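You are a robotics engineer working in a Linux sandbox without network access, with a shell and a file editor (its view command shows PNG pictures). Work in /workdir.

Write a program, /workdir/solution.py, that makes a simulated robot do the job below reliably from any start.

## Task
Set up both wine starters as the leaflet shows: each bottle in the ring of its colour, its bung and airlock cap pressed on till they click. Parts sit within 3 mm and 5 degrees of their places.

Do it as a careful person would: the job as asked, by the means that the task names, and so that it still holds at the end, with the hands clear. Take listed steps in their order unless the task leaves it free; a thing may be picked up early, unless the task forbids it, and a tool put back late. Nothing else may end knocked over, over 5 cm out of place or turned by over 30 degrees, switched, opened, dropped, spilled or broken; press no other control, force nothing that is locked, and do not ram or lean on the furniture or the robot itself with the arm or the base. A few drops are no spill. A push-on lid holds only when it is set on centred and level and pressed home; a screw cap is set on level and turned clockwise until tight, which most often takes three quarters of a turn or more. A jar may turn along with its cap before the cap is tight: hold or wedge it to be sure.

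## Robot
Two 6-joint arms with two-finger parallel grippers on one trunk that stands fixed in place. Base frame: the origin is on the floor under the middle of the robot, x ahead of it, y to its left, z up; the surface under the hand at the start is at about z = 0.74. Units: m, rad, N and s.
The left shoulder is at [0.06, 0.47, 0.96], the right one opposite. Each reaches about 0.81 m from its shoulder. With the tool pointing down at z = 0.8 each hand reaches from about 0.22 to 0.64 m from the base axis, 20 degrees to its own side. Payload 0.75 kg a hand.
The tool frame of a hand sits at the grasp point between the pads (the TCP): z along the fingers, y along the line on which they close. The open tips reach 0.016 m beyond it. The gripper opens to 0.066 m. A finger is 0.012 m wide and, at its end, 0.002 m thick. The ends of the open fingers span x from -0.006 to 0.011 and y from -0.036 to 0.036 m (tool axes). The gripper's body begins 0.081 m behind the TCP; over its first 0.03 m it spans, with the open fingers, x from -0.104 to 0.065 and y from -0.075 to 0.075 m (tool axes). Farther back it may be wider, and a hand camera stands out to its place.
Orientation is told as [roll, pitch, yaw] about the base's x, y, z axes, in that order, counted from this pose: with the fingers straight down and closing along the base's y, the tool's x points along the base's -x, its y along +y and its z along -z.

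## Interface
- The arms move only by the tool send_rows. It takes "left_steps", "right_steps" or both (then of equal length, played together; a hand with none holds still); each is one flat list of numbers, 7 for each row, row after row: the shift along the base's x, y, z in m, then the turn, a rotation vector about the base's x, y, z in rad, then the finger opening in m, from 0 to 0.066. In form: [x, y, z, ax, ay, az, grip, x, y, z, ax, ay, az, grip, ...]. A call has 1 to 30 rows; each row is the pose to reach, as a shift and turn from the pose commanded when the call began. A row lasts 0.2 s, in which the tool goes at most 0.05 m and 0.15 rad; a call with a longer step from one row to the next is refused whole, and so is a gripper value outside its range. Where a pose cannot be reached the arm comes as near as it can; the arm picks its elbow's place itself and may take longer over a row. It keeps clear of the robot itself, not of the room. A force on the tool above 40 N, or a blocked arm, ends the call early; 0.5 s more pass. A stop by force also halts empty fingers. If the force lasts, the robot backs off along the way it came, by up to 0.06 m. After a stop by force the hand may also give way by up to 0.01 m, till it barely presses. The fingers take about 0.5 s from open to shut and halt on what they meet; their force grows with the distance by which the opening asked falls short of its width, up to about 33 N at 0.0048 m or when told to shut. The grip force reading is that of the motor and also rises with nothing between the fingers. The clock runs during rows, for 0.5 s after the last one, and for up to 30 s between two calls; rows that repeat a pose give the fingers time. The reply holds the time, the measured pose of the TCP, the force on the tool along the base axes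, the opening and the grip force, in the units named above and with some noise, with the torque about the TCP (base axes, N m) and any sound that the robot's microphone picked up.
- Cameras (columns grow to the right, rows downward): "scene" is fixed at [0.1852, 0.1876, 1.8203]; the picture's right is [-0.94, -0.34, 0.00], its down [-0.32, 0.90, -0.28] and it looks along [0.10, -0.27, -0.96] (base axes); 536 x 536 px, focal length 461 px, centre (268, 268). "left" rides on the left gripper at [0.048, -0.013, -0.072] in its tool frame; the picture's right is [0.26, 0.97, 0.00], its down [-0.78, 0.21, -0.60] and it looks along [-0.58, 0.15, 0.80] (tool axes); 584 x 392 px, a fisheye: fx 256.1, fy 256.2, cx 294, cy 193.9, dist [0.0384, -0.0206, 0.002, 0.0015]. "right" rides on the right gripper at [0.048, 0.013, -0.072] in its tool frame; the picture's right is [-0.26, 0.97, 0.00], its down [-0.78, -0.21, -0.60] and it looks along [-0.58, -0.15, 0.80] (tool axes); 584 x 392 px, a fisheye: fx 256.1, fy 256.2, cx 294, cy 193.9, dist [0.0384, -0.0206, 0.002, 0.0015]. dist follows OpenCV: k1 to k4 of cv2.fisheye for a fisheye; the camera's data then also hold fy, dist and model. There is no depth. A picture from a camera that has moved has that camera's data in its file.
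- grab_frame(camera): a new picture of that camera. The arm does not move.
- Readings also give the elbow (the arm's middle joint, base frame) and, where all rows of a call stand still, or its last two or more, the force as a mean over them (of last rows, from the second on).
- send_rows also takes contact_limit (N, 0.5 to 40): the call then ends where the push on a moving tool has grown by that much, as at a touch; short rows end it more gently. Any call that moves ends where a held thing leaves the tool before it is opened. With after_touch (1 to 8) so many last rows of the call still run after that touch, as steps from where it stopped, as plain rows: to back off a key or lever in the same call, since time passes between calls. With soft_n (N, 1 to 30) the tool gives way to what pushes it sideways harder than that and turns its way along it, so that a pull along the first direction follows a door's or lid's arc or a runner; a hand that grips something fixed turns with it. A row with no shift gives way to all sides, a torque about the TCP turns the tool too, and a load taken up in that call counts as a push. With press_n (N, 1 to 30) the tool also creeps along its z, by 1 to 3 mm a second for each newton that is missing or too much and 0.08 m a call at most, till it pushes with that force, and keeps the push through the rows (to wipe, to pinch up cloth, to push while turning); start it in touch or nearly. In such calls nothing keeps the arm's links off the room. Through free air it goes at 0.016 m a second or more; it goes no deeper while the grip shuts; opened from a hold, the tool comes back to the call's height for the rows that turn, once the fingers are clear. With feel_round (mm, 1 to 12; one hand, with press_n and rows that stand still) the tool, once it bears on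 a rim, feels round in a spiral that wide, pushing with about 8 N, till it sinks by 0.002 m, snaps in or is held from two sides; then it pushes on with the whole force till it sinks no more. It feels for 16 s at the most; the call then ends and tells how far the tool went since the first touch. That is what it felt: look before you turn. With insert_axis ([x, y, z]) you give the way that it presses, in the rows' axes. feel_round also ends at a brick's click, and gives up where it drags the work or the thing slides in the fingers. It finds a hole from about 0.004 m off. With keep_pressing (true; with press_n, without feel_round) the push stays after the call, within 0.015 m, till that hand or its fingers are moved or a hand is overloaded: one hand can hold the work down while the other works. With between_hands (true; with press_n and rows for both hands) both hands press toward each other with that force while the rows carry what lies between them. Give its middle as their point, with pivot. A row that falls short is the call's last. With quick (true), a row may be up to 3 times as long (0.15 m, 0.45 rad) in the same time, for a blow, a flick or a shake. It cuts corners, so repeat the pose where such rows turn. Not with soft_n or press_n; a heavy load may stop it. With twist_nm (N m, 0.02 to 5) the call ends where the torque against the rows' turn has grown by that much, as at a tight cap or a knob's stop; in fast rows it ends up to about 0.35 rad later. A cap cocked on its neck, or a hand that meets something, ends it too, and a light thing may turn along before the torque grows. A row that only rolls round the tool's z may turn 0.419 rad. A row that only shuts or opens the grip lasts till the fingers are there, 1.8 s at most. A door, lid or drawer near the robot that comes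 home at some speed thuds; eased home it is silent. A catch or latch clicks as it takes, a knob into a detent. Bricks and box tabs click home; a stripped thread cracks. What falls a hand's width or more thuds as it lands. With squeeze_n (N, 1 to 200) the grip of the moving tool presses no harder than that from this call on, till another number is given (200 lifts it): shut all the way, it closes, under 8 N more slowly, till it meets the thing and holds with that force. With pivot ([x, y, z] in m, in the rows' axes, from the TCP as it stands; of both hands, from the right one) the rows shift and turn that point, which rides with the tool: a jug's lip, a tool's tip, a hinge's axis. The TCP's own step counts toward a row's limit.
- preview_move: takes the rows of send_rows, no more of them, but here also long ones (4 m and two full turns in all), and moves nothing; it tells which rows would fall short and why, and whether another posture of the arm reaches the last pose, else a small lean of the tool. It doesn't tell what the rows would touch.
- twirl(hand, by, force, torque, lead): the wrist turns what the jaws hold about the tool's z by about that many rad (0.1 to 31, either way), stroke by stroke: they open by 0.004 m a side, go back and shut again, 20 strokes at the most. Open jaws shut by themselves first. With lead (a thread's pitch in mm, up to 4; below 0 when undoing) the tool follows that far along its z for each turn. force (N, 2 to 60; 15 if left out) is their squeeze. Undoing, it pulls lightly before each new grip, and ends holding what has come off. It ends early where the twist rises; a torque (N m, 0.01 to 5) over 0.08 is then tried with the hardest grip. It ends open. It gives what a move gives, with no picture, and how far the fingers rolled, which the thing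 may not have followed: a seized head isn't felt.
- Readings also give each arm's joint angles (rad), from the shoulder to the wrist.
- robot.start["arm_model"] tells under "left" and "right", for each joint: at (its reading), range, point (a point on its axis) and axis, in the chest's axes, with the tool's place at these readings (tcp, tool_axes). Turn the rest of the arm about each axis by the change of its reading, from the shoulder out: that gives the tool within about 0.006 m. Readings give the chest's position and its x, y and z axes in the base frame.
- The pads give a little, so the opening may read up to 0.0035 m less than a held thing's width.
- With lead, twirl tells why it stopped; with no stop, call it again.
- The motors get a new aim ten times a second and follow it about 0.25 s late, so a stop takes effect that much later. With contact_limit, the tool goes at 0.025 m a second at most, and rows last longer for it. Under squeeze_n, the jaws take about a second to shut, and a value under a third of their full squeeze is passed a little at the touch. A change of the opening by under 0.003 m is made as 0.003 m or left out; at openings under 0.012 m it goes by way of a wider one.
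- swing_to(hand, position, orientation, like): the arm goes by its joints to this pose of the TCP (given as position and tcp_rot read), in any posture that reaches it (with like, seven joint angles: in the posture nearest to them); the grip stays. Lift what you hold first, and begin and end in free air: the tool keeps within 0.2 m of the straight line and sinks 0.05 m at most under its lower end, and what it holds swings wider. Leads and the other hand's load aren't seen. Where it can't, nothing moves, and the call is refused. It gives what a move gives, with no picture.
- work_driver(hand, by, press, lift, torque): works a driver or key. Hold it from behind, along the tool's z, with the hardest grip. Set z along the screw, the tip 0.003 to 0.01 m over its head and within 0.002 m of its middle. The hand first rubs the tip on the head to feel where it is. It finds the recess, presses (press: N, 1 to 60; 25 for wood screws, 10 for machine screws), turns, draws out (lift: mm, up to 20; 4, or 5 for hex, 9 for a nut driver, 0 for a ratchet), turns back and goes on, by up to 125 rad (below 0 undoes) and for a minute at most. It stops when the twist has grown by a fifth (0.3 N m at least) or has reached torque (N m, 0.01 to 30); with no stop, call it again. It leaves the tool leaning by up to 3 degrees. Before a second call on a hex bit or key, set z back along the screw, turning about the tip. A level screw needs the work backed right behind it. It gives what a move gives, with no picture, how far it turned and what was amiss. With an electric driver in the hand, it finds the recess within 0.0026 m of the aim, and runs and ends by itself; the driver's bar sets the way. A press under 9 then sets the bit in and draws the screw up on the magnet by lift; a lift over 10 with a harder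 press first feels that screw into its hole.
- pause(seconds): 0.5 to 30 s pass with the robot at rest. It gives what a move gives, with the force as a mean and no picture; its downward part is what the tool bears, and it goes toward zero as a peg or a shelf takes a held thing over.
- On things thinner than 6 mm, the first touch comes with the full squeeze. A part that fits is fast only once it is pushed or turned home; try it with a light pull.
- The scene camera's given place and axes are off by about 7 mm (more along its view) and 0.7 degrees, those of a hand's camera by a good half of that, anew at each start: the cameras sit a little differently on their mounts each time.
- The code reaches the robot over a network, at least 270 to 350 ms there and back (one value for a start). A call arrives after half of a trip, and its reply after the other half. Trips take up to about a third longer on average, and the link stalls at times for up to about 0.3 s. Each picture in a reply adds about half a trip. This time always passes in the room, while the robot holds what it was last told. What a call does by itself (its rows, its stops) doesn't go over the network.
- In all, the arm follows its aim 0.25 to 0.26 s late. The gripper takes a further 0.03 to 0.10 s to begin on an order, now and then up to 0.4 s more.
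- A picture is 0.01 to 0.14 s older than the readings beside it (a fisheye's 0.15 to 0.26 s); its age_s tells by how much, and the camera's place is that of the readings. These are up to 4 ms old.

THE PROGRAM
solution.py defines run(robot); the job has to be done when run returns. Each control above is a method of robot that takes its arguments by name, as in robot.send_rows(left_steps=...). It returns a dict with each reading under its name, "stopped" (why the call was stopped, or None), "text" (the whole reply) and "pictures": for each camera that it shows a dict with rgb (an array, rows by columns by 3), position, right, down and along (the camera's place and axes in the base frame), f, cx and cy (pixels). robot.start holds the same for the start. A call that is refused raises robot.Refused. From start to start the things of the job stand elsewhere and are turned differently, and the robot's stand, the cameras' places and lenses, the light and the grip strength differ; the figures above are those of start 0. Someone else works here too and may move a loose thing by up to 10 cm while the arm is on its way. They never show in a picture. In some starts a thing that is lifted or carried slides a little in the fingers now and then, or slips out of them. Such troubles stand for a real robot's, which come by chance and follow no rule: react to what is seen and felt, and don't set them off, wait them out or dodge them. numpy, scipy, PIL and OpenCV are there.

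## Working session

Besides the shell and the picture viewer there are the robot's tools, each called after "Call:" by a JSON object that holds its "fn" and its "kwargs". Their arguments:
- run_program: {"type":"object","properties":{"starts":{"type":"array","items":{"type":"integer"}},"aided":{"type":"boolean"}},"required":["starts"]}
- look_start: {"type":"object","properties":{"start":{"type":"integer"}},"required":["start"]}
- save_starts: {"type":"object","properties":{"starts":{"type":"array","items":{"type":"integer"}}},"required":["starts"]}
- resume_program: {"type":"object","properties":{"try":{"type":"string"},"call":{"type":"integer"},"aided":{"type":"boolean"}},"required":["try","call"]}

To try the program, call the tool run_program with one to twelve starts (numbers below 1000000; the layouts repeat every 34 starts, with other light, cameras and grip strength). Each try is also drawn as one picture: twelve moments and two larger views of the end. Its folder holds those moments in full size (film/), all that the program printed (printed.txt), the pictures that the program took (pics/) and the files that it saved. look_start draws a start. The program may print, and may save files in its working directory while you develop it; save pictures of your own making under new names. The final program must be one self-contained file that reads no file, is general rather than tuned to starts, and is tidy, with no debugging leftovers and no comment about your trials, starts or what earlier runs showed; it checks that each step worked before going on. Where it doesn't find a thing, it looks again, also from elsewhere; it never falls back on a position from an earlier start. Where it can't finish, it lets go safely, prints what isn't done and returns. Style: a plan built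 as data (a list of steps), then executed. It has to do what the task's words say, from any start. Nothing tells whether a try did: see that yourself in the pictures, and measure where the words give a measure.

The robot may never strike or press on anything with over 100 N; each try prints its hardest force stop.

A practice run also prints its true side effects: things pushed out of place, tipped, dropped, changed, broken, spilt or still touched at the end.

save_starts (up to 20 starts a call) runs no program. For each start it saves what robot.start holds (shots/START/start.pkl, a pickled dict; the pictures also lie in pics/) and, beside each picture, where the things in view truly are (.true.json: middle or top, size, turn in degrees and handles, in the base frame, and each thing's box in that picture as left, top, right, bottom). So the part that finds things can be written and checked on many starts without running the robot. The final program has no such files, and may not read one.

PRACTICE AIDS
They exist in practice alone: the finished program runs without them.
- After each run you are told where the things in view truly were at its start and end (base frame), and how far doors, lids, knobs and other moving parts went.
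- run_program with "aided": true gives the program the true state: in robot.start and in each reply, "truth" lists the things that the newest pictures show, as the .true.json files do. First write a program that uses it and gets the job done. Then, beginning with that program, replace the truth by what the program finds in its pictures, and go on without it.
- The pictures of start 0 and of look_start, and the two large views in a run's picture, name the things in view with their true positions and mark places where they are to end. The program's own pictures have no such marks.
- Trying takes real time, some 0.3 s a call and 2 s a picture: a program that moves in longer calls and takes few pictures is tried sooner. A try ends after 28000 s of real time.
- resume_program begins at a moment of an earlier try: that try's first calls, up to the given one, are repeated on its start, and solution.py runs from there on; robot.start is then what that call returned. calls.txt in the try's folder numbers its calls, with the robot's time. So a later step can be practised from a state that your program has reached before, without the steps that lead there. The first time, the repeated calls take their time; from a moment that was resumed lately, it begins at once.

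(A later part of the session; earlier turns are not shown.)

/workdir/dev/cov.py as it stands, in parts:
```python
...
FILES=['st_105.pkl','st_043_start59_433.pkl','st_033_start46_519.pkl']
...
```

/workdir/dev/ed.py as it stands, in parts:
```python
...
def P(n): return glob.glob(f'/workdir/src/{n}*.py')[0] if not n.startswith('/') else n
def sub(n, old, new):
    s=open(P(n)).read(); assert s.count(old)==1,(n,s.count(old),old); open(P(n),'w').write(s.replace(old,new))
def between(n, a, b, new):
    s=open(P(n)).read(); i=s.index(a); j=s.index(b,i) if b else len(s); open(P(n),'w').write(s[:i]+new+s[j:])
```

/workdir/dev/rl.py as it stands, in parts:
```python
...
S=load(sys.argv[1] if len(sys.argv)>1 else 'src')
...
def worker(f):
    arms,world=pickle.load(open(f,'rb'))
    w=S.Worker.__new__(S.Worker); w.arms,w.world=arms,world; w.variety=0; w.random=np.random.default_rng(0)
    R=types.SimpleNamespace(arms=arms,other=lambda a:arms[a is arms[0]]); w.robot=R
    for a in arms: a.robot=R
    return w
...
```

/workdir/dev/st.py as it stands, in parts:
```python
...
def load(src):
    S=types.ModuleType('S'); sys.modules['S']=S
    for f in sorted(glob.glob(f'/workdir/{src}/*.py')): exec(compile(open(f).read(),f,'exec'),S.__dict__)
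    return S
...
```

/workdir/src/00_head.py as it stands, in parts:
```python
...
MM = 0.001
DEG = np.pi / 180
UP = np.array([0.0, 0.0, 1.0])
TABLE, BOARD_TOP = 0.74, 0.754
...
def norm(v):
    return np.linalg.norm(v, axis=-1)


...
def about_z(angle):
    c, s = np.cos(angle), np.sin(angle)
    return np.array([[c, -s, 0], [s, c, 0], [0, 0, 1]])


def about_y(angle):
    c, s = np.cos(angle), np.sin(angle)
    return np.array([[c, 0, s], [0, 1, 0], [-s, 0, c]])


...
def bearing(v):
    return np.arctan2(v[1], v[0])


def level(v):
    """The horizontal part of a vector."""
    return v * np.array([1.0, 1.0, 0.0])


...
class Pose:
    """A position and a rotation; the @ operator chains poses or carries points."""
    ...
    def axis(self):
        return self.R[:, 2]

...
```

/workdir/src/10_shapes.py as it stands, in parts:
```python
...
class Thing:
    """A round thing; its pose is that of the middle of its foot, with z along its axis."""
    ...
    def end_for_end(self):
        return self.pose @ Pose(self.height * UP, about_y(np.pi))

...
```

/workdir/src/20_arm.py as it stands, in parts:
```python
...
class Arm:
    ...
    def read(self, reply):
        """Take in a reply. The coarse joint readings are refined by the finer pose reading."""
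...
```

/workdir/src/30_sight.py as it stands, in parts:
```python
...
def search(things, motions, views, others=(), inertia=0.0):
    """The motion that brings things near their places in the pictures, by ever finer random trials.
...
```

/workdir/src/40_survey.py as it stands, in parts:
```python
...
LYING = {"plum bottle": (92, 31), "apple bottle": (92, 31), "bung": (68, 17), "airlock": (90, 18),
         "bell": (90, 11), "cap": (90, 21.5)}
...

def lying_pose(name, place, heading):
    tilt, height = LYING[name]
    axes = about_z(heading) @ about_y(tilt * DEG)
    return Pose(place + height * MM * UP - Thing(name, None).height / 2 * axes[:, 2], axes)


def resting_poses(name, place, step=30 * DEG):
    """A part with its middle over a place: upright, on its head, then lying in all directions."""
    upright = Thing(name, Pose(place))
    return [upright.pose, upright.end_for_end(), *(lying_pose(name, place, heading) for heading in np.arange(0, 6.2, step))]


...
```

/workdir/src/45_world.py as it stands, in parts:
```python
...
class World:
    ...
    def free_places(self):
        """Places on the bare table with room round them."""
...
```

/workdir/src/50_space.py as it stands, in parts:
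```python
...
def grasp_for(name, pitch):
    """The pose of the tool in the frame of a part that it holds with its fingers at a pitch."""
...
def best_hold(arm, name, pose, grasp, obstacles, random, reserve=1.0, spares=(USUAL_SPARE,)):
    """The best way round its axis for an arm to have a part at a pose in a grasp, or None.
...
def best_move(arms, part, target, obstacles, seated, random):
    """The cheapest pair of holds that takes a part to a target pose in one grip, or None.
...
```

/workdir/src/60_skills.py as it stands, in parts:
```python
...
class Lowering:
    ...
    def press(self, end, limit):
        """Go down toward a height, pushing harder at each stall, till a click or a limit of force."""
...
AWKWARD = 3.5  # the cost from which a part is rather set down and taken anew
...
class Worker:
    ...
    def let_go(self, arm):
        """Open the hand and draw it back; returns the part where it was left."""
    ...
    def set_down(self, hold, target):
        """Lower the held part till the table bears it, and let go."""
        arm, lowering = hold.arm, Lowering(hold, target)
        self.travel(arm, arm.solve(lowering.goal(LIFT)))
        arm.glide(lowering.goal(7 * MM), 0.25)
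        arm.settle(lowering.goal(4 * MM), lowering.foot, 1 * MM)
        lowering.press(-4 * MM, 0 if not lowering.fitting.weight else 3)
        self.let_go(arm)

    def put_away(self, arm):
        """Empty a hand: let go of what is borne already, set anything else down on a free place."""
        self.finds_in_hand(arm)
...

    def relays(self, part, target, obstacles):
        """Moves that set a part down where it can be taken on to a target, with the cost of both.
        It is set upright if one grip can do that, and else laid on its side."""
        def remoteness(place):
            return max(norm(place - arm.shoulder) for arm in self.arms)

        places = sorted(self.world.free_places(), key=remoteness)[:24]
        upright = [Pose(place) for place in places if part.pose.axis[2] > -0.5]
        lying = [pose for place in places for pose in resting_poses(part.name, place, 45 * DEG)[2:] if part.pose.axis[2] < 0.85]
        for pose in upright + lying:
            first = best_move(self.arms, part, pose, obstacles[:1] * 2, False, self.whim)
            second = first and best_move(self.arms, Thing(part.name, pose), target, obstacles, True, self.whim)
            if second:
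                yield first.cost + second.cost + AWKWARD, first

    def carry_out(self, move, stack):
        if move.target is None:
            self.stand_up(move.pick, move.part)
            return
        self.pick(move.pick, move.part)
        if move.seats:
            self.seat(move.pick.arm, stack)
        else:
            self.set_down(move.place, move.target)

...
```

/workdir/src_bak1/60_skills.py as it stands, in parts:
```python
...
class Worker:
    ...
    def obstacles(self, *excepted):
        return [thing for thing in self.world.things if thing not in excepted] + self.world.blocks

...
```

```bash
cd /workdir/dev && cat > b9.py <<'E'
import pickle,glob,sys,numpy as np
rows=[]
for f in sorted(sum((glob.glob(f'/workdir/runs/{p}_*/log.pkl') for p in sys.argv[1:]),[])):
    L=pickle.load(open(f,'rb')); fin={}
    for e in L:
        T=e.get('reply',{}).get('truth') or []
        for b in T:
            if b['name']=='airlock bell' and abs(b['centre'][2]-.951)<.003:
                near=lambda n:[t for t in T if n in t['name'] and np.linalg.norm(np.subtract(t['centre'],b['centre'])[:2])<.008]
                a,bo,c=near('airlock'),near('starter bottle'),near('cap')
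                a=[t for t in a if t['name']=='airlock']
                if a and bo:
                    key=bo[0]['name'][:4]; d=(np.subtract(b['centre'],a[0]['centre'])*1e3)[:2]
                    capped=bool(c) and c[0]['centre'][2]<.978
                    s=fin.setdefault(key,{})
                    if not c: s['pre']=d
                    if capped: s['post']=d; s['bot']=(np.subtract(b['centre'],bo[0]['centre'])*1e3)[:2]; s['tilt']=b['tilt']
    for k,s in fin.items():
        if 'post' in s and 'pre' in s: rows.append((np.linalg.norm(s['pre']),np.linalg.norm(s['post']),np.linalg.norm(s['bot']),np.linalg.norm(s['post']-s['pre']),s['tilt'],f.split('/')[-2]+k))
rows.sort(key=lambda r:-r[1])
for r in rows[:16]: print('pre %.1f post %.1f vs bottle %.1f moved %.1f tilt %s %s'%r)
print(len(rows),np.percentile([r[:4] for r in rows],[25,50,75,90],axis=0).round(1))
print([t for t in L[0]['reply']['truth'] if 'bell' in t['name']][:1])
E
timeout 560 python3 b9.py 034 035 036 043
```

```text
pre 3.2 post 3.2 vs bottle 4.5 moved 0.0 tilt 1 034_start40plum
pre 1.0 post 3.2 vs bottle 3.2 moved 2.2 tilt 0 036_start64plum
pre 1.4 post 3.2 vs bottle 3.2 moved 2.0 tilt 0 036_start71plum
pre 3.2 post 3.2 vs bottle 4.5 moved 0.0 tilt 1 034_start48plum
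pre 1.4 post 3.0 vs bottle 3.0 moved 2.2 tilt 1 036_start65appl
pre 2.2 post 3.0 vs bottle 3.0 moved 1.4 tilt 1 036_start68plum
pre 3.2 post 3.0 vs bottle 4.0 moved 1.0 tilt 1 043_start52appl
pre 1.4 post 2.2 vs bottle 2.2 moved 1.0 tilt 0 034_start39plum
pre 1.0 post 2.2 vs bottle 2.2 moved 1.4 tilt 2 034_start44plum
pre 1.4 post 2.2 vs bottle 2.2 moved 1.0 tilt 1 035_start59appl
pre 2.0 post 2.2 vs bottle 3.2 moved 1.0 tilt 0 043_start45appl
pre 1.0 post 2.2 vs bottle 2.0 moved 2.0 tilt 0 043_start49appl
pre 1.4 post 2.2 vs bottle 2.8 moved 1.0 tilt 1 043_start57appl
pre 1.4 post 2.2 vs bottle 3.2 moved 2.2 tilt 1 034_start46plum
pre 1.0 post 2.0 vs bottle 3.0 moved 1.0 tilt 1 034_start35appl
pre 1.4 post 2.0 vs bottle 2.0 moved 1.4 tilt 1 035_start52appl
73 [[1.  1.  1.  0. ]
 [1.  1.  1.4 1. ]
 [1.4 2.  2.2 1. ]
 [2.  2.2 3.1 1.4]]
[{'name': 'airlock bell', 'centre': [0.464, 0.117, 0.755], 'size': [0.022, 0.022, 0.03], 'yaw': 177.0, 'tilt': 0, 'foot_top_z': [0.74, 0.77]}]
```

```bash
cd /workdir/dev && cat cov0.txt | tail -n +17; (for r in '035*' '036*' '043*'; do timeout 500 python3 b7.py "$r"; done) 2>&1 | cut -c1-170
```

```text
bell 1 043_s [434. 313.] [ 0.  0. -1.] NONE 77
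035 50 [ 1. -2.] [ 0. -1.] d1.4  81(2,1) 81(1,1) 78(1,1) 75(1,1) 71(1,1) 71(1,1) 71(1,1) 70(1,1) 70(1,1) 69(1,1)
035 50 [ 0. -1.] [ 1. -1.] d1.0  81(2,1) 81(2,1) 82(1,1) 81(1,1) 82(2,0) 81(2,1) 81(0,1) 81(1,0) 80(0,1) 80(1,1) 76(0,1) 71(1,1) 71(1,1) 71(1,
035 52 [0. 0.] [0. 0.] d0.0  81(1,1) 80(2,1) 80(1,1) 82(1,1) 79(1,0) 80(0,1) 80(1,1) 78(0,1) 71(1,1) 71(1,1) 70(0,1) 70(0,1) *70(1,1) 69(0
035 52 [ 1. -1.] [ 0. -2.] d1.4  81(1,1) 81(1,1) 81(1,1) 76(1,1) 70(1,0) 70(0,1) 70(1,1) 71(0,1) 70(0,1) 69(1,1)
035 53 [0. 0.] [0. 1.] d1.0  79(0,1) 79(0,0) 80(1,1) 79(0,1) 77(1,1) 75(0,0) 72(1,1) 70(1,0) 70(1,1) 70(0,1) 70(0,0) 70(0,1) 69(0,0)
035 53 [-1. -1.] [ 0. -1.] d1.0  82(1,1) 81(1,1) 79(0,1) 79(1,0) 80(1,1) 79(2,1) 75(1,2) *72(1,2) 71(1,2) 70(1,2) 70(1,2) 69(1,1)
035 57 [-1.  0.] [-1. -1.] d1.0  80(0,1) 81(0,0) 78(1,0) *71(1,1) 70(1,1) 70(1,1) 70(1,1) 70(1,0) 70(1,0) 69(0,0)
035 57 [2. 0.] [1. 0.] d1.0  82(2,0) 82(1,0) 82(1,1) 81(1,1) 81(1,1) 81(2,0) 79(1,1) 78(1,1) 81(1,1) 82(3,0) 82(2,1) 81(1,1) 79(1,1) 77(2,
035 58 [ 1. -1.] [ 1. -1.] d0.0  82(1,1) 80(1,1) 77(1,1) 73(1,1) 70(1,1) 70(1,1) 70(1,1) 70(1,1) 70(1,1)
035 58 [2. 0.] [1. 0.] d1.0  81(1,1) 76(1,1) 72(1,1) 70(1,1) 70(1,1) 71(2,1) 71(1,1) 70(1,1)
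035 59 [0. 1.] [0. 2.] d1.0  80(0,1) 77(0,1) 73(1,1) *70(1,1) 70(1,1) 70(1,1) 70(0,1) 70(0,1)
035 59 [ 1. -1.] [ 1. -1.] d0.0  82(2,3) 81(2,2) 80(1,2) 79(1,2) 78(1,2) 78(1,2) 78(1,2) 80(1,3) 77(2,2) 76(1,2) 76(0,2) 73(1,2) 70(1,2) 70(1,
035 60 [0. 0.] [ 0. -1.] d1.0  79(1,1) 82(1,2) 82(1,1) 78(0,1) 76(1,1) 73(0,1) 70(0,1) 70(1,1) 71(1,1) 71(1,1) 70(0,1) 70(1,1) 69(1,1)
035 60 [1. 0.] [1. 0.] d0.0  79(0,2) 79(1,2) 78(1,2) 78(0,2) 77(0,2) 75(0,2) 71(0,1) 70(0,1) 70(1,1) 70(1,1) 70(1,1) 70(0,1) 69(0,0)
035 61 [ 1. -1.] [ 1. -1.] d0.0  82(2,2) 79(1,2) 75(2,2) 72(1,2) 70(1,2) 70(1,2) *70(1,2) 70(1,2) 71(1,2) 70(0,2) 69(0,1)
035 61 [ 0. -1.] [ 0. -1.] d0.0  82(1,1) 80(1,1) 80(0,1) 74(1,1) 72(1,1) 71(0,1) 71(0,2) 70(0,1) 70(1,2) 70(1,2) 69(0,0)
035 62 [ 0. -1.] [ 0. -1.] d0.0  82(0,0) 80(1,0) 77(1,0) 74(1,0) 71(1,0) 71(0,0) 71(0,0) 70(0,1) 70(0,1) 69(1,0)
035 62 [ 0. -1.] [ 0. -1.] d0.0  82(0,1) 80(0,1) 74(0,1) 72(1,1) 70(1,1) 70(1,1) 71(0,1) 71(1,1) 70(0,1) 69(1,1)
035 63 [ 0. -2.] [ 1. -2.] d1.0  81(0,1) 77(0,1) 74(1,1) 71(1,1) 71(0,1) 70(1,1) 70(0,1) *69(1,1)
035 63 [0. 0.] [ 0. -1.] d1.0  81(1,1) 80(1,1) 78(0,1) 74(1,1) 70(1,1) 71(1,1) *70(0,1) *71(1,1) 70(1,1) 69(1,1)
036 42 [ 0. -1.] [ 0. -1.] d0.0  82(0,2) 80(1,1) 80(2,1) 80(1,1) 80(1,1) 76(0,1) 73(0,1) 71(0,1) 71(1,1) 70(0,1) 70(0,0) 70(0,1) 70(0,1) 69(0,
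036 42 [ 1. -1.] [1. 1.] d2.0  81(1,1) 80(1,1) 80(1,1) 80(0,1) 78(0,0) 74(1,1) 72(0,1) 71(1,0) 71(1,0) 70(1,1) 70(1,1) 70(1,1) 69(1,1)
036 64 [ 0. -1.] [ 0. -3.] d2.0  81(2,1) 81(1,1) 81(1,1) 80(0,1) 80(1,2) 77(1,1) 75(1,1) 72(0,1) 71(0,1) *70(0,1) 70(0,1) 70(1,1) 70(1,1) 69(1
036 64 [ 0. -1.] [ 0. -1.] d0.0  82(1,1) 78(2,1) 77(1,1) 74(1,1) 71(1,1) 71(1,1) 71(1,1) 70(0,1) 70(0,1) 70(0,1) 69(0,0)
036 65 [ 1. -1.] [ 0. -1.] d1.0  82(2,1) 79(2,2) 79(2,2) 79(1,2) 78(1,2) 75(1,2) 72(2,1) 70(0,2) *71(0,2) *71(1,2) *71(1,2) *70(1,2) 69(1,1)
036 65 [ 1. -1.] [ 0. -3.] d2.2  81(2,2) 80(1,2) 76(1,2) 73(2,1) *70(1,1) 70(1,1) 70(1,1) 70(1,2) 70(0,2) 69(1,1)
036 66 [ 0. -1.] [0. 0.] d1.0  82(4,2) 82(1,2) 81(2,2) 75(2,1) 75(1,2) 73(1,2) 70(1,2) 70(1,2) 70(1,1) 70(1,1) 70(1,2) 70(1,2) 69(1,1)
036 66 [ 0. -1.] [ 0. -1.] d0.0  80(2,1) 81(1,1) 80(1,1) 78(0,1) 75(1,1) 70(1,1) 71(0,1) 71(1,1) 71(1,1) 70(0,1) 69(0,1)
036 67 [0. 1.] [0. 0.] d1.0  82(2,1) 82(0,1) 82(0,1) 81(1,1) 78(1,1) 79(1,1) 80(1,2) 80(0,2) 79(1,2) 76(0,2) 73(1,1) 71(0,1) 71(0,2) 70(0,
036 67 [0. 0.] [-1.  1.] d1.4  79(1,1) 79(1,1) 75(1,1) 73(0,1) 71(1,1) *71(0,1) *70(1,1) *70(1,0) 70(1,0) 70(1,0) 70(1,0) 69(0,0)
036 68 [ 1. -2.] [ 1. -3.] d1.0  82(1,2) 80(2,2) 76(1,2) 73(1,1) *70(1,1) 70(1,1) 70(1,1) 70(0,1) 71(1,1) 70(1,1) 69(1,1)
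036 68 [ 1. -1.] [ 2. -1.] d1.0  82(1,2) 79(2,2) 80(2,1) 80(1,2) 79(0,2) 74(1,1) 71(0,1) 70(1,1) 70(1,1) 70(0,1) 71(1,1) 69(1,1)
036 69 [ 1. -1.] [1. 0.] d1.0  81(1,1) 82(3,0) 81(2,1) 77(1,1) 78(1,1) 82(2,1) 80(1,1) 75(1,1) 71(1,1) 71(1,1) 71(1,1) 71(0,1) 70(1,1) 70(0,
036 69 [ 0. -2.] [ 0. -2.] d0.0  80(0,1) 80(1,1) 77(1,1) 74(1,1) 71(0,1) 71(0,1) 70(1,1) 70(1,1) 70(0,1) 70(0,1) 69(0,0)
036 70 [1. 0.] [ 1. -1.] d1.0  82(1,1) 81(1,1) 81(0,1) 78(1,0) 75(1,1) 74(1,1) 71(1,1) 71(1,1) 70(1,0) 70(0,0) 70(0,1) 70(1,0) 69(1,0)
036 70 [1. 2.] [1. 1.] d1.0  81(1,1) 78(1,1) 76(2,1) 73(2,1) 70(1,1) 70(2,1) 70(1,1) 70(1,1) 71(1,1) 71(1,1) 70(1,1) 69(1,1)
036 71 [-1.  1.] [-1.  3.] d2.0  82(1,1) 76(0,1) 74(2,1) *71(1,1) 71(1,1) 71(1,1) 71(1,1) 71(1,1) 70(1,1) 70(1,1) 69(0,1)
036 71 [0. 0.] [1. 0.] d1.0  81(1,1) 78(1,1) 74(1,1) 71(1,1) 71(1,1) *70(1,1) 70(1,1) *70(1,1) 69(0,1)
036 72 [ 0. -1.] [0. 0.] d1.0  82(2,1) 79(2,1) 81(1,1) 81(1,1) 77(2,0) 72(1,1) 71(0,1) 71(1,1) 71(1,1) 70(1,1) 69(0,1)
036 72 [1. 1.] [1. 1.] d0.0  82(1,1) 79(1,1) 78(1,2) 81(4,1) 78(2,1) 78(2,1) 80(1,1) 78(2,1) 77(1,1) 73(1,1) 70(2,1) 70(1,1) 71(2,2) 69(2,
036 73 [-1. -1.] [ 0. -1.] d1.0  81(1,1) 77(1,1) 73(1,1) 70(0,1) 70(1,1) 70(1,1) 70(1,1) 69(1,1) 70(1,1) 69(0,1)
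036 73 [0. 0.] [0. 0.] d0.0  82(1,1) 80(1,1) 76(0,1) 72(1,1) 71(1,1) 70(1,1) 71(1,1) 70(1,1) 70(1,1) 70(1,1) 69(1,1)
036 74 [1. 1.] [0. 1.] d1.0  80(1,1) 79(0,1) 81(1,1) 79(2,0) 79(0,1) 79(1,1) 74(1,1) *72(1,1) 71(1,1) 71(1,1) 70(1,1) 70(1,1) 70(1,1) 70(1
036 74 [0. 0.] [0. 0.] d0.0  80(1,2) 80(2,1) 80(1,2) 78(1,2) 76(0,2) 70(0,1) 71(0,1) 70(1,1) 71(0,1) 70(1,1) 69(0,0)
043 41 [0. 0.] [0. 0.] d0.0  78(1,1) 78(1,1) 82(0,0) 77(0,1) 74(0,0) 71(1,0) 71(1,0) 71(1,1) 70(1,1) 70(1,1) 69(1,1)
043 41 [-1.  0.] [0. 0.] d1.0  82(1,0) 81(0,0) 79(3,0) 77(0,1) 78(1,0) 78(0,1) 81(1,1) 79(2,1) 80(2,1) 80(1,1) 77(0,1) 76(1,1) 73(1,1) 70(0,
043 42 [ 0. -1.] [-1. -1.] d1.0  81(1,1) 80(0,1) 78(0,1) 75(1,1) 73(1,1) 71(1,1) 71(0,1) 70(0,1) 70(1,1) 70(0,1) 70(0,1) 70(1,1) 69(1,0)
043 42 [0. 0.] [1. 0.] d1.0  82(1,1) 77(0,1) 74(1,1) 71(0,1) 71(1,1) 71(0,1) 71(1,1) 70(1,0) *69(1,1)
043 45 [0. 0.] [ 1. -1.] d1.4  82(1,1) 77(1,1) 80(0,1) 82(1,1) 81(1,1) 75(0,1) 71(1,1) 71(1,1) 71(0,1) 71(1,1) 70(0,1) 70(0,1) 69(1,1)
043 45 [ 0. -2.] [-2. -3.] d2.2  82(0,2) 81(1,2) 81(1,2) 76(1,2) 73(0,2) *71(1,2) 71(1,1) 71(0,1) 71(1,1) 70(1,1) 70(1,1) 69(0,1)
043 49 [0. 0.] [0. 0.] d0.0  79(1,1) 74(1,1) 72(0,1) 71(0,0) 71(0,1) 70(0,0) 70(1,0) 70(1,0) 70(0,1) 70(1,0) 69(1,0)
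043 49 [ 0. -1.] [ 2. -1.] d2.0  81(1,1) 80(1,0) 82(0,1) 81(1,1) 79(1,0) 81(1,1) 80(0,1) 73(0,0) 72(0,0) 71(0,0) 70(0,0) 70(1,0) 70(1,0) 69(0,
043 52 [1. 1.] [0. 1.] d1.0  82(1,1) 77(0,0) 73(0,1) 71(1,0) 71(1,0) 71(0,0) *70(0,0) 70(0,0) 69(0,0)
043 52 [ 1. -3.] [ 0. -2.] d1.4  82(2,2) 81(2,2) 80(2,2) 80(2,1) 80(2,2) 79(1,2) 79(0,2) 79(1,2) 76(2,2) 73(1,2) 71(1,2) 71(1,2) 70(1,2) 70(1,
043 57 [0. 0.] [-1.  1.] d1.4  82(1,0) 82(1,0) 79(1,0) 77(1,0) 79(1,0) 79(1,0) 75(1,0) 71(0,1) 71(1,1) 70(1,0) 70(1,0) 70(1,0) 70(0,0) 69(0,
043 57 [ 1. -1.] [ 1. -1.] d0.0  82(2,1) 80(2,1) 78(2,1) 78(1,1) 78(0,1) 80(1,1) 81(2,1) 75(2,1) 71(1,1) 70(1,2) 70(1,1) 70(1,1) *71(1,1) 70(0
043 68 [0. 1.] [0. 1.] d0.0  82(1,1) 81(1,1) 80(1,1) 82(0,1) 79(1,1) 77(1,1) 73(0,1) 71(0,1) 71(0,1) 70(0,1) 70(0,1) 70(1,1) 70(0,1) 69(0,
043 68 [ 1. -1.] [ 1. -1.] d0.0  82(1,2) 81(1,2) 79(1,2) 75(1,2) 72(1,1) 71(1,2) 71(1,2) 71(1,1) 71(1,1) 70(1,1)
```

```bash
cd /workdir/dev && cat > b10.py <<'E'
import pickle,glob,sys,re,numpy as np
from scipy.spatial.transform import Rotation as Ro
np.set_printoptions(precision=2,suppress=True,linewidth=200)
rows=[];caps=[]
def off(L,c0,c1,xy):
    out=[]
    for e in L[c0:c1]:
        T=[t for t in e.get('reply',{}).get('truth') or [] if np.linalg.norm(np.subtract(t['centre'][:2],xy))<.03 and t['centre'][2]>.93]
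        b=[t for t in T if t['name']=='airlock bell' and t['centre'][2]<.954]; a=[t for t in T if t['name']=='airlock']
        if a and b: out.append(np.subtract(b[0]['centre'],a[0]['centre'])[:2]*1e3)
    return out
for f in sorted(sum((glob.glob(f'/workdir/runs/{p}_*/log.pkl') for p in sys.argv[1:]),[])):
    L=pickle.load(open(f,'rb')); lines=open(f[:-7]+'trace.txt').read().split('\n'); name=None
    for l in lines:
        m=re.match(r'\[(\d+)',l)
        if not m: continue
        c=int(m.group(1))
        k=re.search(r'PICK (.*) (left|right) cost \S+ pitch (\d+)',l)
        if k: name,side,pitch=k.groups(); ce=None
        if ' enter' in l: ce=c
        if 'let_go' in l and name in('bell','cap') and ce:
            r=L[c]['reply']; R=Ro.from_euler('xyz',r[side+'_tcp_rot']).as_matrix()@np.diag([-1.,1,-1]); p=np.array(r[side+'_position'])
            f2=R[:2,2]/np.linalg.norm(R[:2,2]); lat=np.array([-f2[1],f2[0]]); x=R[:2,0]/np.linalg.norm(R[:2,0])
            o='left' if side=='right' else 'right'; w=p[:2]-np.array(r[o+'_position'])[:2]; w/=np.linalg.norm(w)
            after=off(L,c+2,c+14,p[:2]); before=off(L,ce,c-3,p[:2])
            if name=='bell' and after: d=after[-1]; rows.append((side=='right',int(pitch),x@f2,d@f2,d@lat,d@w,*d))
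            if name=='cap' and after and before: d=after[-1]-before[0]; caps.append((side=='right',int(pitch),x@f2,d@f2,d@lat,d@w,*d))
for nm,A in(('drop',rows),('cap',caps)):
    A=np.array(A,float); print(nm,len(A),'cols right pitch x.f fwd lat watch x y')
    for lab,s in (('all',A[:,0]>-1),('right',A[:,0]==1),('left',A[:,0]==0),('p<40',A[:,1]<40),('p>=40',A[:,1]>=40),('x.f>0',A[:,2]>0),('x.f<0',A[:,2]<0)):
        if s.sum(): print(' ',lab,s.sum(),A[s].mean(0),A[s].std(0)[3:])
E
timeout 560 python3 b10.py 034 035 036 043; tail -n +18 cov0.txt
```

```text
drop 73 cols right pitch x.f fwd lat watch x y
  all 73 [ 0.73 38.14 -1.   -0.08 -0.32  0.45  0.32 -0.52] [1.09 0.78 0.87 0.79 0.95]
  right 53 [ 1.   37.79 -1.   -0.35 -0.51  0.63  0.23 -0.6 ] [1.08 0.78 0.9  0.84 1.02]
  left 20 [ 0.   39.05 -1.    0.61  0.16 -0.02  0.55 -0.3 ] [0.76 0.52 0.57 0.59 0.71]
  p<40 51 [ 0.78 34.31 -1.   -0.27 -0.39  0.56  0.24 -0.53] [1.01 0.85 0.94 0.73 1.05]
  p>=40 22 [ 0.59 47.   -1.    0.35 -0.17  0.2   0.5  -0.5 ] [1.13 0.54 0.64 0.89 0.66]
  x.f<0 73 [ 0.73 38.14 -1.   -0.08 -0.32  0.45  0.32 -0.52] [1.09 0.78 0.87 0.79 0.95]
cap 73 cols right pitch x.f fwd lat watch x y
  all 73 [ 0.84 37.11 -1.   -0.05  0.06  0.01 -0.04 -0.  ] [0.83 0.7  0.72 0.73 0.81]
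  right 61 [ 1.   36.77 -1.   -0.06  0.04 -0.01 -0.07 -0.02] [0.84 0.7  0.76 0.67 0.86]
  left 12 [ 0.   38.83 -1.    0.    0.14  0.08  0.08  0.08] [0.8  0.71 0.53 0.95 0.49]
  p<40 51 [ 0.88 33.06 -1.   -0.09  0.09  0.02 -0.06 -0.04] [0.85 0.68 0.7  0.73 0.82]
  p>=40 22 [ 0.73 46.5  -1.    0.03 -0.01 -0.04  0.    0.09] [0.79 0.75 0.78 0.74 0.79]
  x.f<0 73 [ 0.84 37.11 -1.   -0.05  0.06  0.01 -0.04 -0.  ] [0.83 0.7  0.72 0.73 0.81]
bell 1 043_s [482. 316.] [ 0.  0. -1.] NONE 70
bell 2 105.p [659.  40.] [-0.9 -0.5  0. ] NONE 5
```

```bash
cd /workdir/dev && cat > b11.py <<'E'
import pickle,glob,sys,re,numpy as np
from scipy.spatial.transform import Rotation as Ro
np.set_printoptions(precision=2,suppress=True,linewidth=200)
rows=[]
def off(e,xy):
    T=[t for t in e.get('reply',{}).get('truth') or [] if np.linalg.norm(np.subtract(t['centre'][:2],xy))<.03 and t['centre'][2]>.9]
    b=[t for t in T if t['name']=='airlock bell']; a=[t for t in T if t['name']=='airlock']; g=[t for t in T if t['name']=='bored bung']
    if a and b: return np.subtract(b[0]['centre'],a[0]['centre'])*1e3,b[0]['tilt'],a[0]['tilt']
for f in sorted(sum((glob.glob(f'/workdir/runs/{p}_*/log.pkl') for p in sys.argv[1:]),[])):
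    L=pickle.load(open(f,'rb')); lines=open(f[:-7]+'trace.txt').read().split('\n'); name=None; st=None
    for l in lines:
        m=re.match(r'\[(\d+)',l)
        if not m: continue
        c=int(m.group(1))
        k=re.search(r'PICK (.*) (left|right) cost \S+ pitch (\d+)',l)
        if k: name,side,pitch=k.groups(); ce=None
        if ' enter' in l: ce=c
        k=re.search(r'(?:step|measure) \[(.*?)\] ang(\S+)',l)
        if k: st=np.array(k.group(1).split(),float),float(k.group(2))
        k=re.search(r'pad-on-part h(\S+) r(\S+)',l)
        if k: pad=k.groups()
        if 'let_go' in l and name=='bell' and ce:
            r=L[c]['reply']; R=Ro.from_euler('xyz',r[side+'_tcp_rot']).as_matrix()@np.diag([-1.,1,-1]); p=np.array(r[side+'_position'])
            f2=R[:2,2]/np.linalg.norm(R[:2,2]); lat=np.array([-f2[1],f2[0]]); B=np.array([f2,lat])
            b,a=off(L[c],p[:2]),off(L[c+2],p[:2])
            if a and b:
                rows.append((side=='right',int(pitch),*(B@b[0][:2]),*(B@(a[0]-b[0])[:2]),*b[0][:2],*(a[0]-b[0])[:2],b[0][2],b[1],b[2],np.linalg.norm(a[0][:2])))
                if rows[-1][-1]>1.9: print(f.split('/')[-2],side,pitch,'before',B@b[0][:2],b[0][2].round(),'tilts',b[1:],'after',B@a[0][:2],'believed',st,pad)
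A=np.array(rows,float); print('right pitch | before fwd lat | drop fwd lat | before x y | drop x y | z tilt atilt')
for lab,s in (('all',A[:,0]>-1),('right',A[:,0]==1),('left',A[:,0]==0),('p<40',A[:,1]<40),('p>=40',A[:,1]>=40)):
    print(' ',lab,s.sum(),A[s].mean(0),'\n       sd',A[s].std(0))
E
timeout 560 python3 b11.py 034 035 036 043; tail -n +20 cov0.txt
```

```text
034_start36 right 35 before [ 0.67 -0.74] 36.0 tilts (3, 2) after [ 2.08 -0.81] believed (array([-0.8, -0.9, 60.5]), 0.7) ('27.2', '1.6')
034_start40 right 44 before [1.38 0.3 ] 35.0 tilts (5, 1) after [ 3.07 -0.78] believed (array([-0.8, -0.7, 60.5]), 0.9) ('28.4', '1.2')
034_start48 right 35 before [-1.39  0.25] 36.0 tilts (2, 2) after [-3.03 -0.89] believed (array([-1. , -0.8, 61. ]), 0.6) ('27.5', '0.6')
035_start50 right 35 before [-1.56 -1.25] 36.0 tilts (1, 1) after [-0.93 -2.03] believed (array([-0.5, -0.5, 59.9]), 0.6) ('28.8', '1.2')
035_start58 right 35 before [-0.09 -1.41] 36.0 tilts (2, 2) after [ 1.32 -1.51] believed (array([ 0.1, -1. , 61.5]), 0.2) ('27.1', '0.7')
035_start63 right 35 before [-2.23 -0.11] 39.0 tilts (1, 1) after [-1.74 -0.98] believed (array([-0.4, -0.9, 63.3]), 0.5) ('25.4', '3.0')
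036_start68 right 35 before [-1.6  -1.21] 36.0 tilts (1, 1) after [-0.99 -2.  ] believed (array([-0.3, -1.2, 61.7]), 0.7) ('27.6', '0.5')
036_start69 right 35 before [-1.3  -1.52] 34.0 tilts (2, 0) after [-1.3  -1.52] believed (array([-1.1, -0.8, 58.4]), 0.7) ('29.9', '1.8')
036_start70 right 35 before [0.6 0.8] 36.0 tilts (3, 2) after [2. 1.] believed (array([-0.5, -0.8, 61. ]), 0.5) ('27.7', '2.6')
043_start45 right 8 before [-0.78 -0.63] 38.0 tilts (3, 2) after [-1.56 -1.25] believed (array([-0.6, -0.7, 62.8]), 0.1) ('26.5', '2.0')
043_start52 right 35 before [-1.03 -1.99] 37.0 tilts (2, 2) after [-1.83 -2.58] believed (array([-0.1, -0.8, 61.8]), 0.5) ('27.4', '0.9')
right pitch | before fwd lat | drop fwd lat | before x y | drop x y | z tilt atilt
  all 73 [ 0.73 38.14 -0.46 -0.27  0.37 -0.06 -0.08 -0.62  0.4   0.1  36.78  1.67  1.05  1.18] 
       sd [0.45 7.19 0.91 0.66 0.7  0.56 0.68 0.84 0.64 0.62 1.4  0.84 0.66 0.72]
  right 53 [ 1.   37.79 -0.72 -0.34  0.38 -0.16 -0.17 -0.77  0.4   0.17 36.62  1.68  1.06  1.25] 
       sd [0.   7.95 0.75 0.67 0.76 0.55 0.67 0.77 0.68 0.64 1.43 0.91 0.71 0.77]
  left 20 [ 0.   39.05  0.24 -0.06  0.37  0.22  0.15 -0.2   0.4  -0.1  37.2   1.65  1.05  0.99] 
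       sd [0.   4.48 0.92 0.58 0.51 0.5  0.65 0.87 0.49 0.54 1.21 0.65 0.5  0.53]
  p<40 51 [ 0.78 34.31 -0.76 -0.29  0.49 -0.1  -0.25 -0.65  0.49  0.12 36.8   1.53  1.    1.2 ] 
       sd [0.41 3.88 0.71 0.72 0.65 0.57 0.62 0.9  0.57 0.65 1.37 0.78 0.63 0.73]
  p>=40 22 [ 0.59 47.    0.24 -0.2   0.11  0.04  0.32 -0.55  0.18  0.05 36.73  2.    1.18  1.12] 
       sd [0.49 4.9  0.94 0.49 0.75 0.54 0.63 0.66 0.72 0.56 1.45 0.9  0.72 0.68]
```

```bash
cd /workdir/dev && cat >> b11.py <<'E'
side=2*A[:,0]-1
for nm,y in (('after fwd',A[:,2]+A[:,4]),('after lat',A[:,3]+A[:,5]),('before fwd',A[:,2]),('before lat',A[:,3])):
    X=np.column_stack([1+0*side,side,(A[:,1]-38)/10]); k=np.linalg.lstsq(X,y,rcond=None)[0]; r=y-X@k
    print(nm,'const,right,pitch/10',k,'+-',np.sqrt(np.diag(np.linalg.inv(X.T@X)))*r.std(),'res',r.std().round(2))
print(np.polyfit(A[:,2],A[:,2]+A[:,4],1),np.polyfit(A[:,3],A[:,3]+A[:,5],1))
for p in np.unique(A[:,1]):
    for s in (0,1):
        m=(A[:,1]==p)&(A[:,0]==s)
        if m.sum(): print(p,s,m.sum(),(A[m,2:4]+A[m,4:6]).mean(0))
E
timeout 560 python3 b11.py 031 032 033 034 035 036 043 | tail -n 20; tail -n +20 cov0.txt
```

```text
Traceback (most recent call last):
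  File "/workdir/dev/b11.py", line 23, in <module>
    r=L[c]['reply']; R=Ro.from_euler('xyz',r[side+'_tcp_rot']).as_matrix()@np.diag([-1.,1,-1]); p=np.array(r[side+'_position'])
                                           ~^^^^^^^^^^^^^^^^^
KeyError: 'left_tcp_rot'
```

```bash
cd /workdir/dev && sed -i "s/if 'let_go' in l and name=='bell' and ce:/if 'let_go' in l and name=='bell' and ce and c+2<len(L) and side+'_tcp_rot' in L[c].get('reply',{}):/" b11.py && timeout 560 python3 b11.py 032 033 034 035 036 043 | tail -n 18; tail -n +20 cov0.txt
```

```text
       sd [0.   5.3  0.88 0.59 0.64 0.47 0.69 0.8  0.48 0.63 1.32 0.78 0.57 0.56]
  p<40 68 [ 0.76 34.49 -0.52 -0.31  0.43 -0.06 -0.1  -0.57  0.41  0.09 36.74  1.56  0.94  1.2 ] 
       sd [0.42 3.38 0.91 0.69 0.65 0.57 0.71 0.91 0.6  0.64 1.48 0.76 0.62 0.71]
  p>=40 28 [ 0.57 47.14  0.36 -0.22  0.05  0.04  0.32 -0.39  0.18  0.11 36.54  2.    1.07  1.2 ] 
       sd [0.49 4.97 1.   0.51 0.76 0.53 0.71 0.82 0.66 0.62 1.38 0.93 0.7  0.75]
after fwd const,right,pitch/10 [ 0.2  -0.37  0.17] +- [0.12 0.12 0.16] res 1.09
after lat const,right,pitch/10 [-0.21 -0.26  0.13] +- [0.08 0.08 0.1 ] res 0.68
before fwd const,right,pitch/10 [-0.11 -0.38  0.44] +- [0.1  0.1  0.13] res 0.9
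before lat const,right,pitch/10 [-0.25 -0.08  0.03] +- [0.07 0.07 0.09] res 0.64
[0.9  0.29] [ 0.76 -0.1 ]
8.0 1 1 [-1.56 -1.25]
27.0 1 1 [-1.41 -0.02]
35.0 0 16 [0.45 0.12]
35.0 1 50 [-0.21 -0.52]
44.0 0 11 [ 1.07 -0.01]
44.0 1 9 [ 0.37 -0.41]
55.0 0 1 [-2.23  0.09]
55.0 1 7 [-0.18 -0.17]
```

```bash
cd /workdir/dev && tail -n +13 cov0.txt
```

```text
bung 2 105.p [659.  40.] [-0.8 -0.5  0.4] NONE 5
airlock 1 043_s [434. 313.] [ 0.  0. -1.] relay z0.0 7.8 26
bell 1 043_s [578. 100.] [ 0.  0. -1.] NONE 27
bell 1 043_s [374. 319.] [ 0.  0. -1.] relay z0.0 7.5 68
bell 1 043_s [434. 313.] [ 0.  0. -1.] NONE 77
bell 1 043_s [482. 316.] [ 0.  0. -1.] NONE 70
bell 2 105.p [659.  40.] [-0.9 -0.5  0. ] NONE 5
bell 2 043_s [482. 316.] [0. 1. 0.] NONE 69
cap 1 043_s [374. 319.] [ 0.  0. -1.] relay z0.0 6.4 70
cap 1 043_s [434. 313.] [ 0.  0. -1.] NONE 79
cap 1 043_s [482. 316.] [ 0.  0. -1.] relay z0.0 10.8 69
cap 2 105.p [659.  40.] [-0.9 -0.5  0. ] NONE 5
cap 2 043_s [578. 100.] [ 0.5 -0.9  0. ] NONE 22
cap 2 043_s [482. 316.] [0. 1. 0.] NONE 68
('bung', 0) {'seat': 11, 'relay': 1}
('bung', 1) {'NONE': 12}
('bung', 2) {'seat': 21, 'NONE': 1, 'relay': 2}
('airlock', 0) {'seat': 11, 'relay': 1}
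('airlock', 1) {'relay': 12}
('airlock', 2) {'seat': 19, 'relay': 5}
('bell', 0) {'relay': 4, 'seat': 8}
('bell', 1) {'relay': 9, 'NONE': 3}
('bell', 2) {'seat': 13, 'relay': 9, 'NONE': 2}
('cap', 0) {'relay': 3, 'seat': 9}
('cap', 1) {'relay': 11, 'NONE': 1}
('cap', 2) {'seat': 17, 'relay': 4, 'NONE': 3}
('plum bottle', 0) {'seat': 11, 'relay': 1}
('plum bottle', 2) {'stand': 24}
```

```bash
cd /workdir/dev && cat ed.py && python3 - <<'E'
from ed import *
sub('40','''def lying_pose(name, place, heading):
    tilt, height = LYING[name]
    axes = about_z(heading) @ about_y(tilt * DEG)''','''def lying_pose(name, place, heading, least_tilt=0):
    tilt, height = LYING[name]
    axes = about_z(heading) @ about_y(max(tilt, least_tilt) * DEG)''')
sub('40','''def resting_poses(name, place, step=30 * DEG):
    """A part with its middle over a place: upright, on its head, then lying in all directions."""
    upright = Thing(name, Pose(place))
    return [upright.pose, upright.end_for_end(), *(lying_pose(name, place, heading) for heading in np.arange(0, 6.2, step))]''',
'''def resting_poses(name, place):
    """A part with its middle over a place: upright, on its head, then lying in all directions."""
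    upright = Thing(name, Pose(place))
    return [upright.pose, upright.end_for_end(), *(lying_pose(name, place, heading) for heading in np.arange(12) * 30 * DEG)]''')
between('60','    def relays(self','    def carry_out','''    def relays(self, part, target, obstacles):
        """Moves that set a part down between the hands, with the cost of taking it on to a target.
        It is set upright if one grip can do that, and else laid about level, so that it tips onto
        its side. Last come the moves after which it will have to be set down once more."""
        def remoteness(place):
            return max(norm(place - arm.shoulder) for arm in self.arms)

        places, detours = sorted(self.world.free_places(), key=remoteness)[:24], []
        upright = [Pose(place) for place in places if part.pose.axis[2] > -0.5]
        lying = [lying_pose(part.name, place, heading, 82) for place in places for heading in np.arange(8) * 45 * DEG]
        for pose in upright + lying * int(part.pose.axis[2] < 0.85):
            first = best_move(self.arms, part, pose, obstacles[:1] * 2, False, self.whim)
            second = first and best_move(self.arms, Thing(part.name, pose), target, obstacles, True, self.whim)
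            if second:
                yield first.cost + second.cost + AWKWARD, first
            elif first:
                detours.append((first.cost + (8 - 2 * pose.axis[2]) * AWKWARD, first))
        yield from sorted(detours, key=lambda detour: detour[0])

''')
sub('60','''        lowering.press(-4 * MM, 0 if not lowering.fitting.weight else 3)
        self.let_go(arm)
''','''        lowering.press(-4 * MM, 0 if not lowering.fitting.weight else 3)
        part = self.let_go(arm)
        if part.lies:
            part.pose = lying_pose(part.name, level(part.middle) + TABLE * UP, bearing(part.pose.axis))
''')
E
grep -n "def relays" -A22 ../src/60_skills.py; (OMP_NUM_THREADS=1 OPENBLAS_NUM_THREADS=1 timeout 560 python3 - <<'E'
import sys; sys.argv=['x','src']
from cov import *
import multiprocessing as mp
jobs=[(f,'bung',1,100*i+j) for i,f in enumerate(FILES) for j in range(4)]
with mp.Pool(2) as P:
    for r in P.imap(case,jobs): print(*r,flush=True)
E
)
```

```text
import glob
def P(n): return glob.glob(f'/workdir/src/{n}*.py')[0] if not n.startswith('/') else n
def sub(n, old, new):
    s=open(P(n)).read(); assert s.count(old)==1,(n,s.count(old),old); open(P(n),'w').write(s.replace(old,new))
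def between(n, a, b, new):
    s=open(P(n)).read(); i=s.index(a); j=s.index(b,i) if b else len(s); open(P(n),'w').write(s[:i]+new+s[j:])
488:    def relays(self, part, target, obstacles):
489-        """Moves that set a part down between the hands, with the cost of taking it on to a target.
490-        It is set upright if one grip can do that, and else laid about level, so that it tips onto
491-        its side. Last come the moves after which it will have to be set down once more."""
492-        def remoteness(place):
493-            return max(norm(place - arm.shoulder) for arm in self.arms)
494-
495-        places, detours = sorted(self.world.free_places(), key=remoteness)[:24], []
496-        upright = [Pose(place) for place in places if part.pose.axis[2] > -0.5]
497-        lying = [lying_pose(part.name, place, heading, 82) for place in places for heading in np.arange(8) * 45 * DEG]
498-        for pose in upright + lying * int(part.pose.axis[2] < 0.85):
499-            first = best_move(self.arms, part, pose, obstacles[:1] * 2, False, self.whim)
500-            second = first and best_move(self.arms, Thing(part.name, pose), target, obstacles, True, self.whim)
501-            if second:
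502-                yield first.cost + second.cost + AWKWARD, first
503-            elif first:
504-                detours.append((first.cost + (8 - 2 * pose.axis[2]) * AWKWARD, first))
505-        yield from sorted(detours, key=lambda detour: detour[0])
506-
507-    def carry_out(self, move, stack):
508-        if move.target is None:
509-            self.stand_up(move.pick, move.part)
510-            return
bung 1 105.p [608. 433.] [ 0.  0. -1.] relay z0.1 10.6 8
bung 1 105.p [437. -11.] [ 0.  0. -1.] relay z0.1 10.8 7
bung 1 105.p [599. 457.] [ 0.  0. -1.] relay z0.1 10.6 8
bung 1 105.p [ 584. -452.] [ 0.  0. -1.] relay z0.1 10.8 13
bung 1 043_s [ 611. -317.] [ 0.  0. -1.] relay z0.1 10.6 8
bung 1 043_s [374. 319.] [ 0.  0. -1.] NONE 58
bung 1 043_s [434. 313.] [ 0.  0. -1.] NONE 65
bung 1 043_s [482. 316.] [ 0.  0. -1.] relay z0.1 15.9 37
bung 1 033_s [299. -56.] [ 0.  0. -1.] relay z0.1 10.4 11
bung 1 033_s [380. 379.] [ 0.  0. -1.] relay z0.1 10.6 14
bung 1 033_s [344. 379.] [ 0.  0. -1.] relay z0.1 10.8 13
bung 1 033_s [386. 298.] [ 0.  0. -1.] relay z0.1 10.5 15
```

```bash
cd /workdir/dev && cat > rl3.py <<'E'
from rl import *
w=worker('st_043_start59_433.pkl'); W=w.world
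print([(t.name,(t.middle*1e3).round()) for t in W.things]); print([(f.pose.p,np.degrees(S.bearing(f.pose.R[:,0])).round()) for f in W.furniture])
places=sorted(W.free_places(),key=lambda place:max(S.norm(place-a.shoulder) for a in w.arms))
print(len(places),(np.array(places)[:,:2]*1e3).round().astype(int).tolist())
E
python3 rl3.py
```

```text
[('purple ring', array([481., 204., 763.])), ('plum bottle', array([481., 204., 832.])), ('bung', array([481., 204., 910.])), ('yellow ring', array([344., 174., 762.])), ('apple bottle', array([344., 173., 830.])), ('bung', array([192., 384., 755.])), ('airlock', array([ 426., -184.,  777.])), ('airlock', array([ 509., -101.,  778.])), ('bell', array([ 499., -211.,  754.])), ('bell', array([440., -44., 755.])), ('cap', array([346., -66., 745.])), ('cap', array([591., -86., 746.]))]
[(array([0.5, 0.3, 0.7]), np.float64(48.0)), (array([0.6, 0. , 0.7]), np.float64(48.0)), (array([0. , 0. , 0.7]), np.float64(45.0)), (array([0. , 0. , 0.7]), np.float64(-45.0))]
87 [[260, 10], [260, -20], [290, 10], [320, 10], [260, -50], [290, 40], [350, 10], [320, 40], [380, 10], [350, 40], [380, 40], [410, 40], [440, 40], [410, 70], [470, 40], [440, 70], [410, -110], [470, 70], [500, 70], [230, 280], [260, 280], [290, 280], [230, 310], [260, 310], [560, -170], [290, 310], [320, 310], [590, -170], [350, 310], [260, 340], [380, 310], [590, -200], [410, 310], [350, 340], [290, 370], [380, 340], [590, -230], [500, -290], [320, 370], [410, 340], [560, -260], [350, 370], [530, -290], [380, 370], [290, 400], [590, -260], [320, 400], [560, -290], [350, 400], [530, -320], [260, 430], [590, -290], [290, 430], [560, -320], [320, 430], [230, 460], [260, 460], [590, -320], [290, 460], [560, -350], [230, 490], [590, -350], [260, 490], [590, -380], [230, 520], [260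, 520], [290, 520], [230, 550], [260, 550], [290, 550], [320, 550], [230, 580], [260, 580], [290, 580], [320, 580], [350, 580], [230, 610], [260, 610], [290, 610], [320, 610], [350, 610], [230, 640], [380, 610], [260, 640], [290, 640], [320, 640], [350, 640]]
```

```bash
cd /workdir/dev && python3 - <<'E'
from ed import *
sub('60','''        """Moves that set a part down between the hands, with the cost of taking it on to a target.
        It is set upright if one grip can do that, and else laid about level, so that it tips onto
        its side. Last come the moves after which it will have to be set down once more."""
        def remoteness(place):
            return max(norm(place - arm.shoulder) for arm in self.arms)

        places, detours = sorted(self.world.free_places(), key=remoteness)[:24], []
''','''        """Moves that set a part down between the hands or near by, with the cost of taking it on to
        a target. It is set upright if one grip can do that, and else laid about level, so that it
        tips onto its side. Last come the moves after which it will have to be set down once more."""
        free, detours = self.world.free_places(), []
        remoteness = np.max([norm(free - arm.shoulder) for arm in self.arms], axis=0)
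        places = free[np.r_[remoteness.argsort()[:24], norm(free - part.middle).argsort()[:18:3]]]
''')
E
OMP_NUM_THREADS=1 OPENBLAS_NUM_THREADS=1 timeout 580 python3 - <<'E'
import sys; sys.argv=['x','src']
from cov import *
import multiprocessing as mp
jobs=[(FILES[1],n,k,100+j) for n,k,js in (('bung',1,(1,2)),('bell',1,(1,2,3,0)),('bell',2,(3,)),('cap',1,(2,)),('cap',2,(0,3))) for j in js]
with mp.Pool(2) as P:
    for r in P.imap(case,jobs): print(*r,flush=True)
E
```

```text
bung 1 043_s [374. 319.] [ 0.  0. -1.] NONE 76
bung 1 043_s [434. 313.] [ 0.  0. -1.] NONE 85
bell 1 043_s [374. 319.] [ 0.  0. -1.] relay z0.0 7.5 85
bell 1 043_s [434. 313.] [ 0.  0. -1.] relay z0.0 8.5 95
bell 1 043_s [482. 316.] [ 0.  0. -1.] relay z0.0 9.9 91
bell 1 043_s [578. 100.] [ 0.  0. -1.] NONE 35
bell 2 043_s [482. 316.] [0. 1. 0.] NONE 91
cap 1 043_s [434. 313.] [ 0.  0. -1.] relay z0.0 15.4 105
cap 2 043_s [578. 100.] [ 0.5 -0.9  0. ] NONE 29
cap 2 043_s [482. 316.] [0. 1. 0.] NONE 92
```

```bash
cd /workdir/dev && python3 - <<'E'
from ed import *
between('60','    def relays(self','    def carry_out','''    def relays(self, part, target, obstacles):
        """Moves that set a part down between the hands or near by, with the cost of taking it on to
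        a target. It is set upright if one grip can do that, and else laid about level, so that it
        tips onto its side. Last come the moves after which it will have to be set down once more."""
        free, detours, standing_on = self.world.free_places(), [], part.pose.axis[2]
        remoteness = np.max([norm(free - arm.shoulder) for arm in self.arms], axis=0)
        places = free[np.r_[remoteness.argsort()[:24], norm(free - part.middle).argsort()[:18:3]]]
        poses = [Pose(place) if standing_on > -0.5 else Thing(part.name, Pose(place)).end_for_end() for place in places]
        if standing_on < 0.85:
            poses += [lying_pose(part.name, place, heading, 82) for place in places for heading in np.arange(8) * 45 * DEG]
        for pose in poses:
            first = best_move(self.arms, part, pose, obstacles[:1] * 2, False, self.whim)
            second = first and best_move(self.arms, Thing(part.name, pose), target, obstacles, True, self.whim)
            if second:
                yield first.cost + second.cost + AWKWARD, first
            elif first:
                detours.append((first.cost + (8 - 2 * pose.axis[2]) * AWKWARD, first))
        yield from sorted(detours, key=lambda detour: detour[0])

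''')
sub('60','standing_on = self','rise = self'); sub('60','if standing_on > -0.5','if rise > -0.5'); sub('60','if standing_on < 0.85','if rise < 0.85')
E
cat > rl4.py <<'E'
from rl import *
w=worker('st_043_start59_433.pkl'); W=w.world; W.loose=[t for t in W.loose if t.name not in('bung',)]
for name,pose in (('bung',S.resting_poses('bung',np.array([.374,.319,.74]))[1]),('bell',S.lying_pose('bell',np.array([.482,.316,.74]),np.pi/2)),('bell',S.resting_poses('bell',np.array([.578,.1,.74]))[1]),('cap',S.lying_pose('cap',np.array([.578,.1,.74]),-np.pi/3))):
    for arm in w.arms:
        print(name,pose.axis,arm.side,[(p,round(float(h.cost),1)) for p in S.PITCHES for h in [S.best_hold(arm,name,pose,S.grasp_for(name,p),W.obstacles(),w.whim,spares=(S.USUAL_SPARE,S.LEAST_SPARE))] if h])
E
python3 rl4.py; OMP_NUM_THREADS=1 OPENBLAS_NUM_THREADS=1 timeout 500 python3 - <<'E'
import sys; sys.argv=['x','src']
from cov import *
import multiprocessing as mp
jobs=[(FILES[1],n,k,100+j) for n,k,js in (('bung',1,(1,2)),) for j in js]
with mp.Pool(2) as P:
    for r in P.imap(case,jobs): print(*r,flush=True)
E
```

```text
bung [ 0.  0. -1.] left [(145, 1.4), (-145, 1.4)]
bung [ 0.  0. -1.] right []
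bell [0. 1. 0.] left []
bell [0. 1. 0.] right []
bell [ 0.  0. -1.] left [(145, 10.7)]
bell [ 0.  0. -1.] right []
cap [ 0.5 -0.9  0. ] left [(102, 3.5)]
cap [ 0.5 -0.9  0. ] right []
bung 1 043_s [374. 319.] [ 0.  0. -1.] relay z-1.0 5.3 94
bung 1 043_s [434. 313.] [ 0.  0. -1.] relay z-1.0 6.6 104
```

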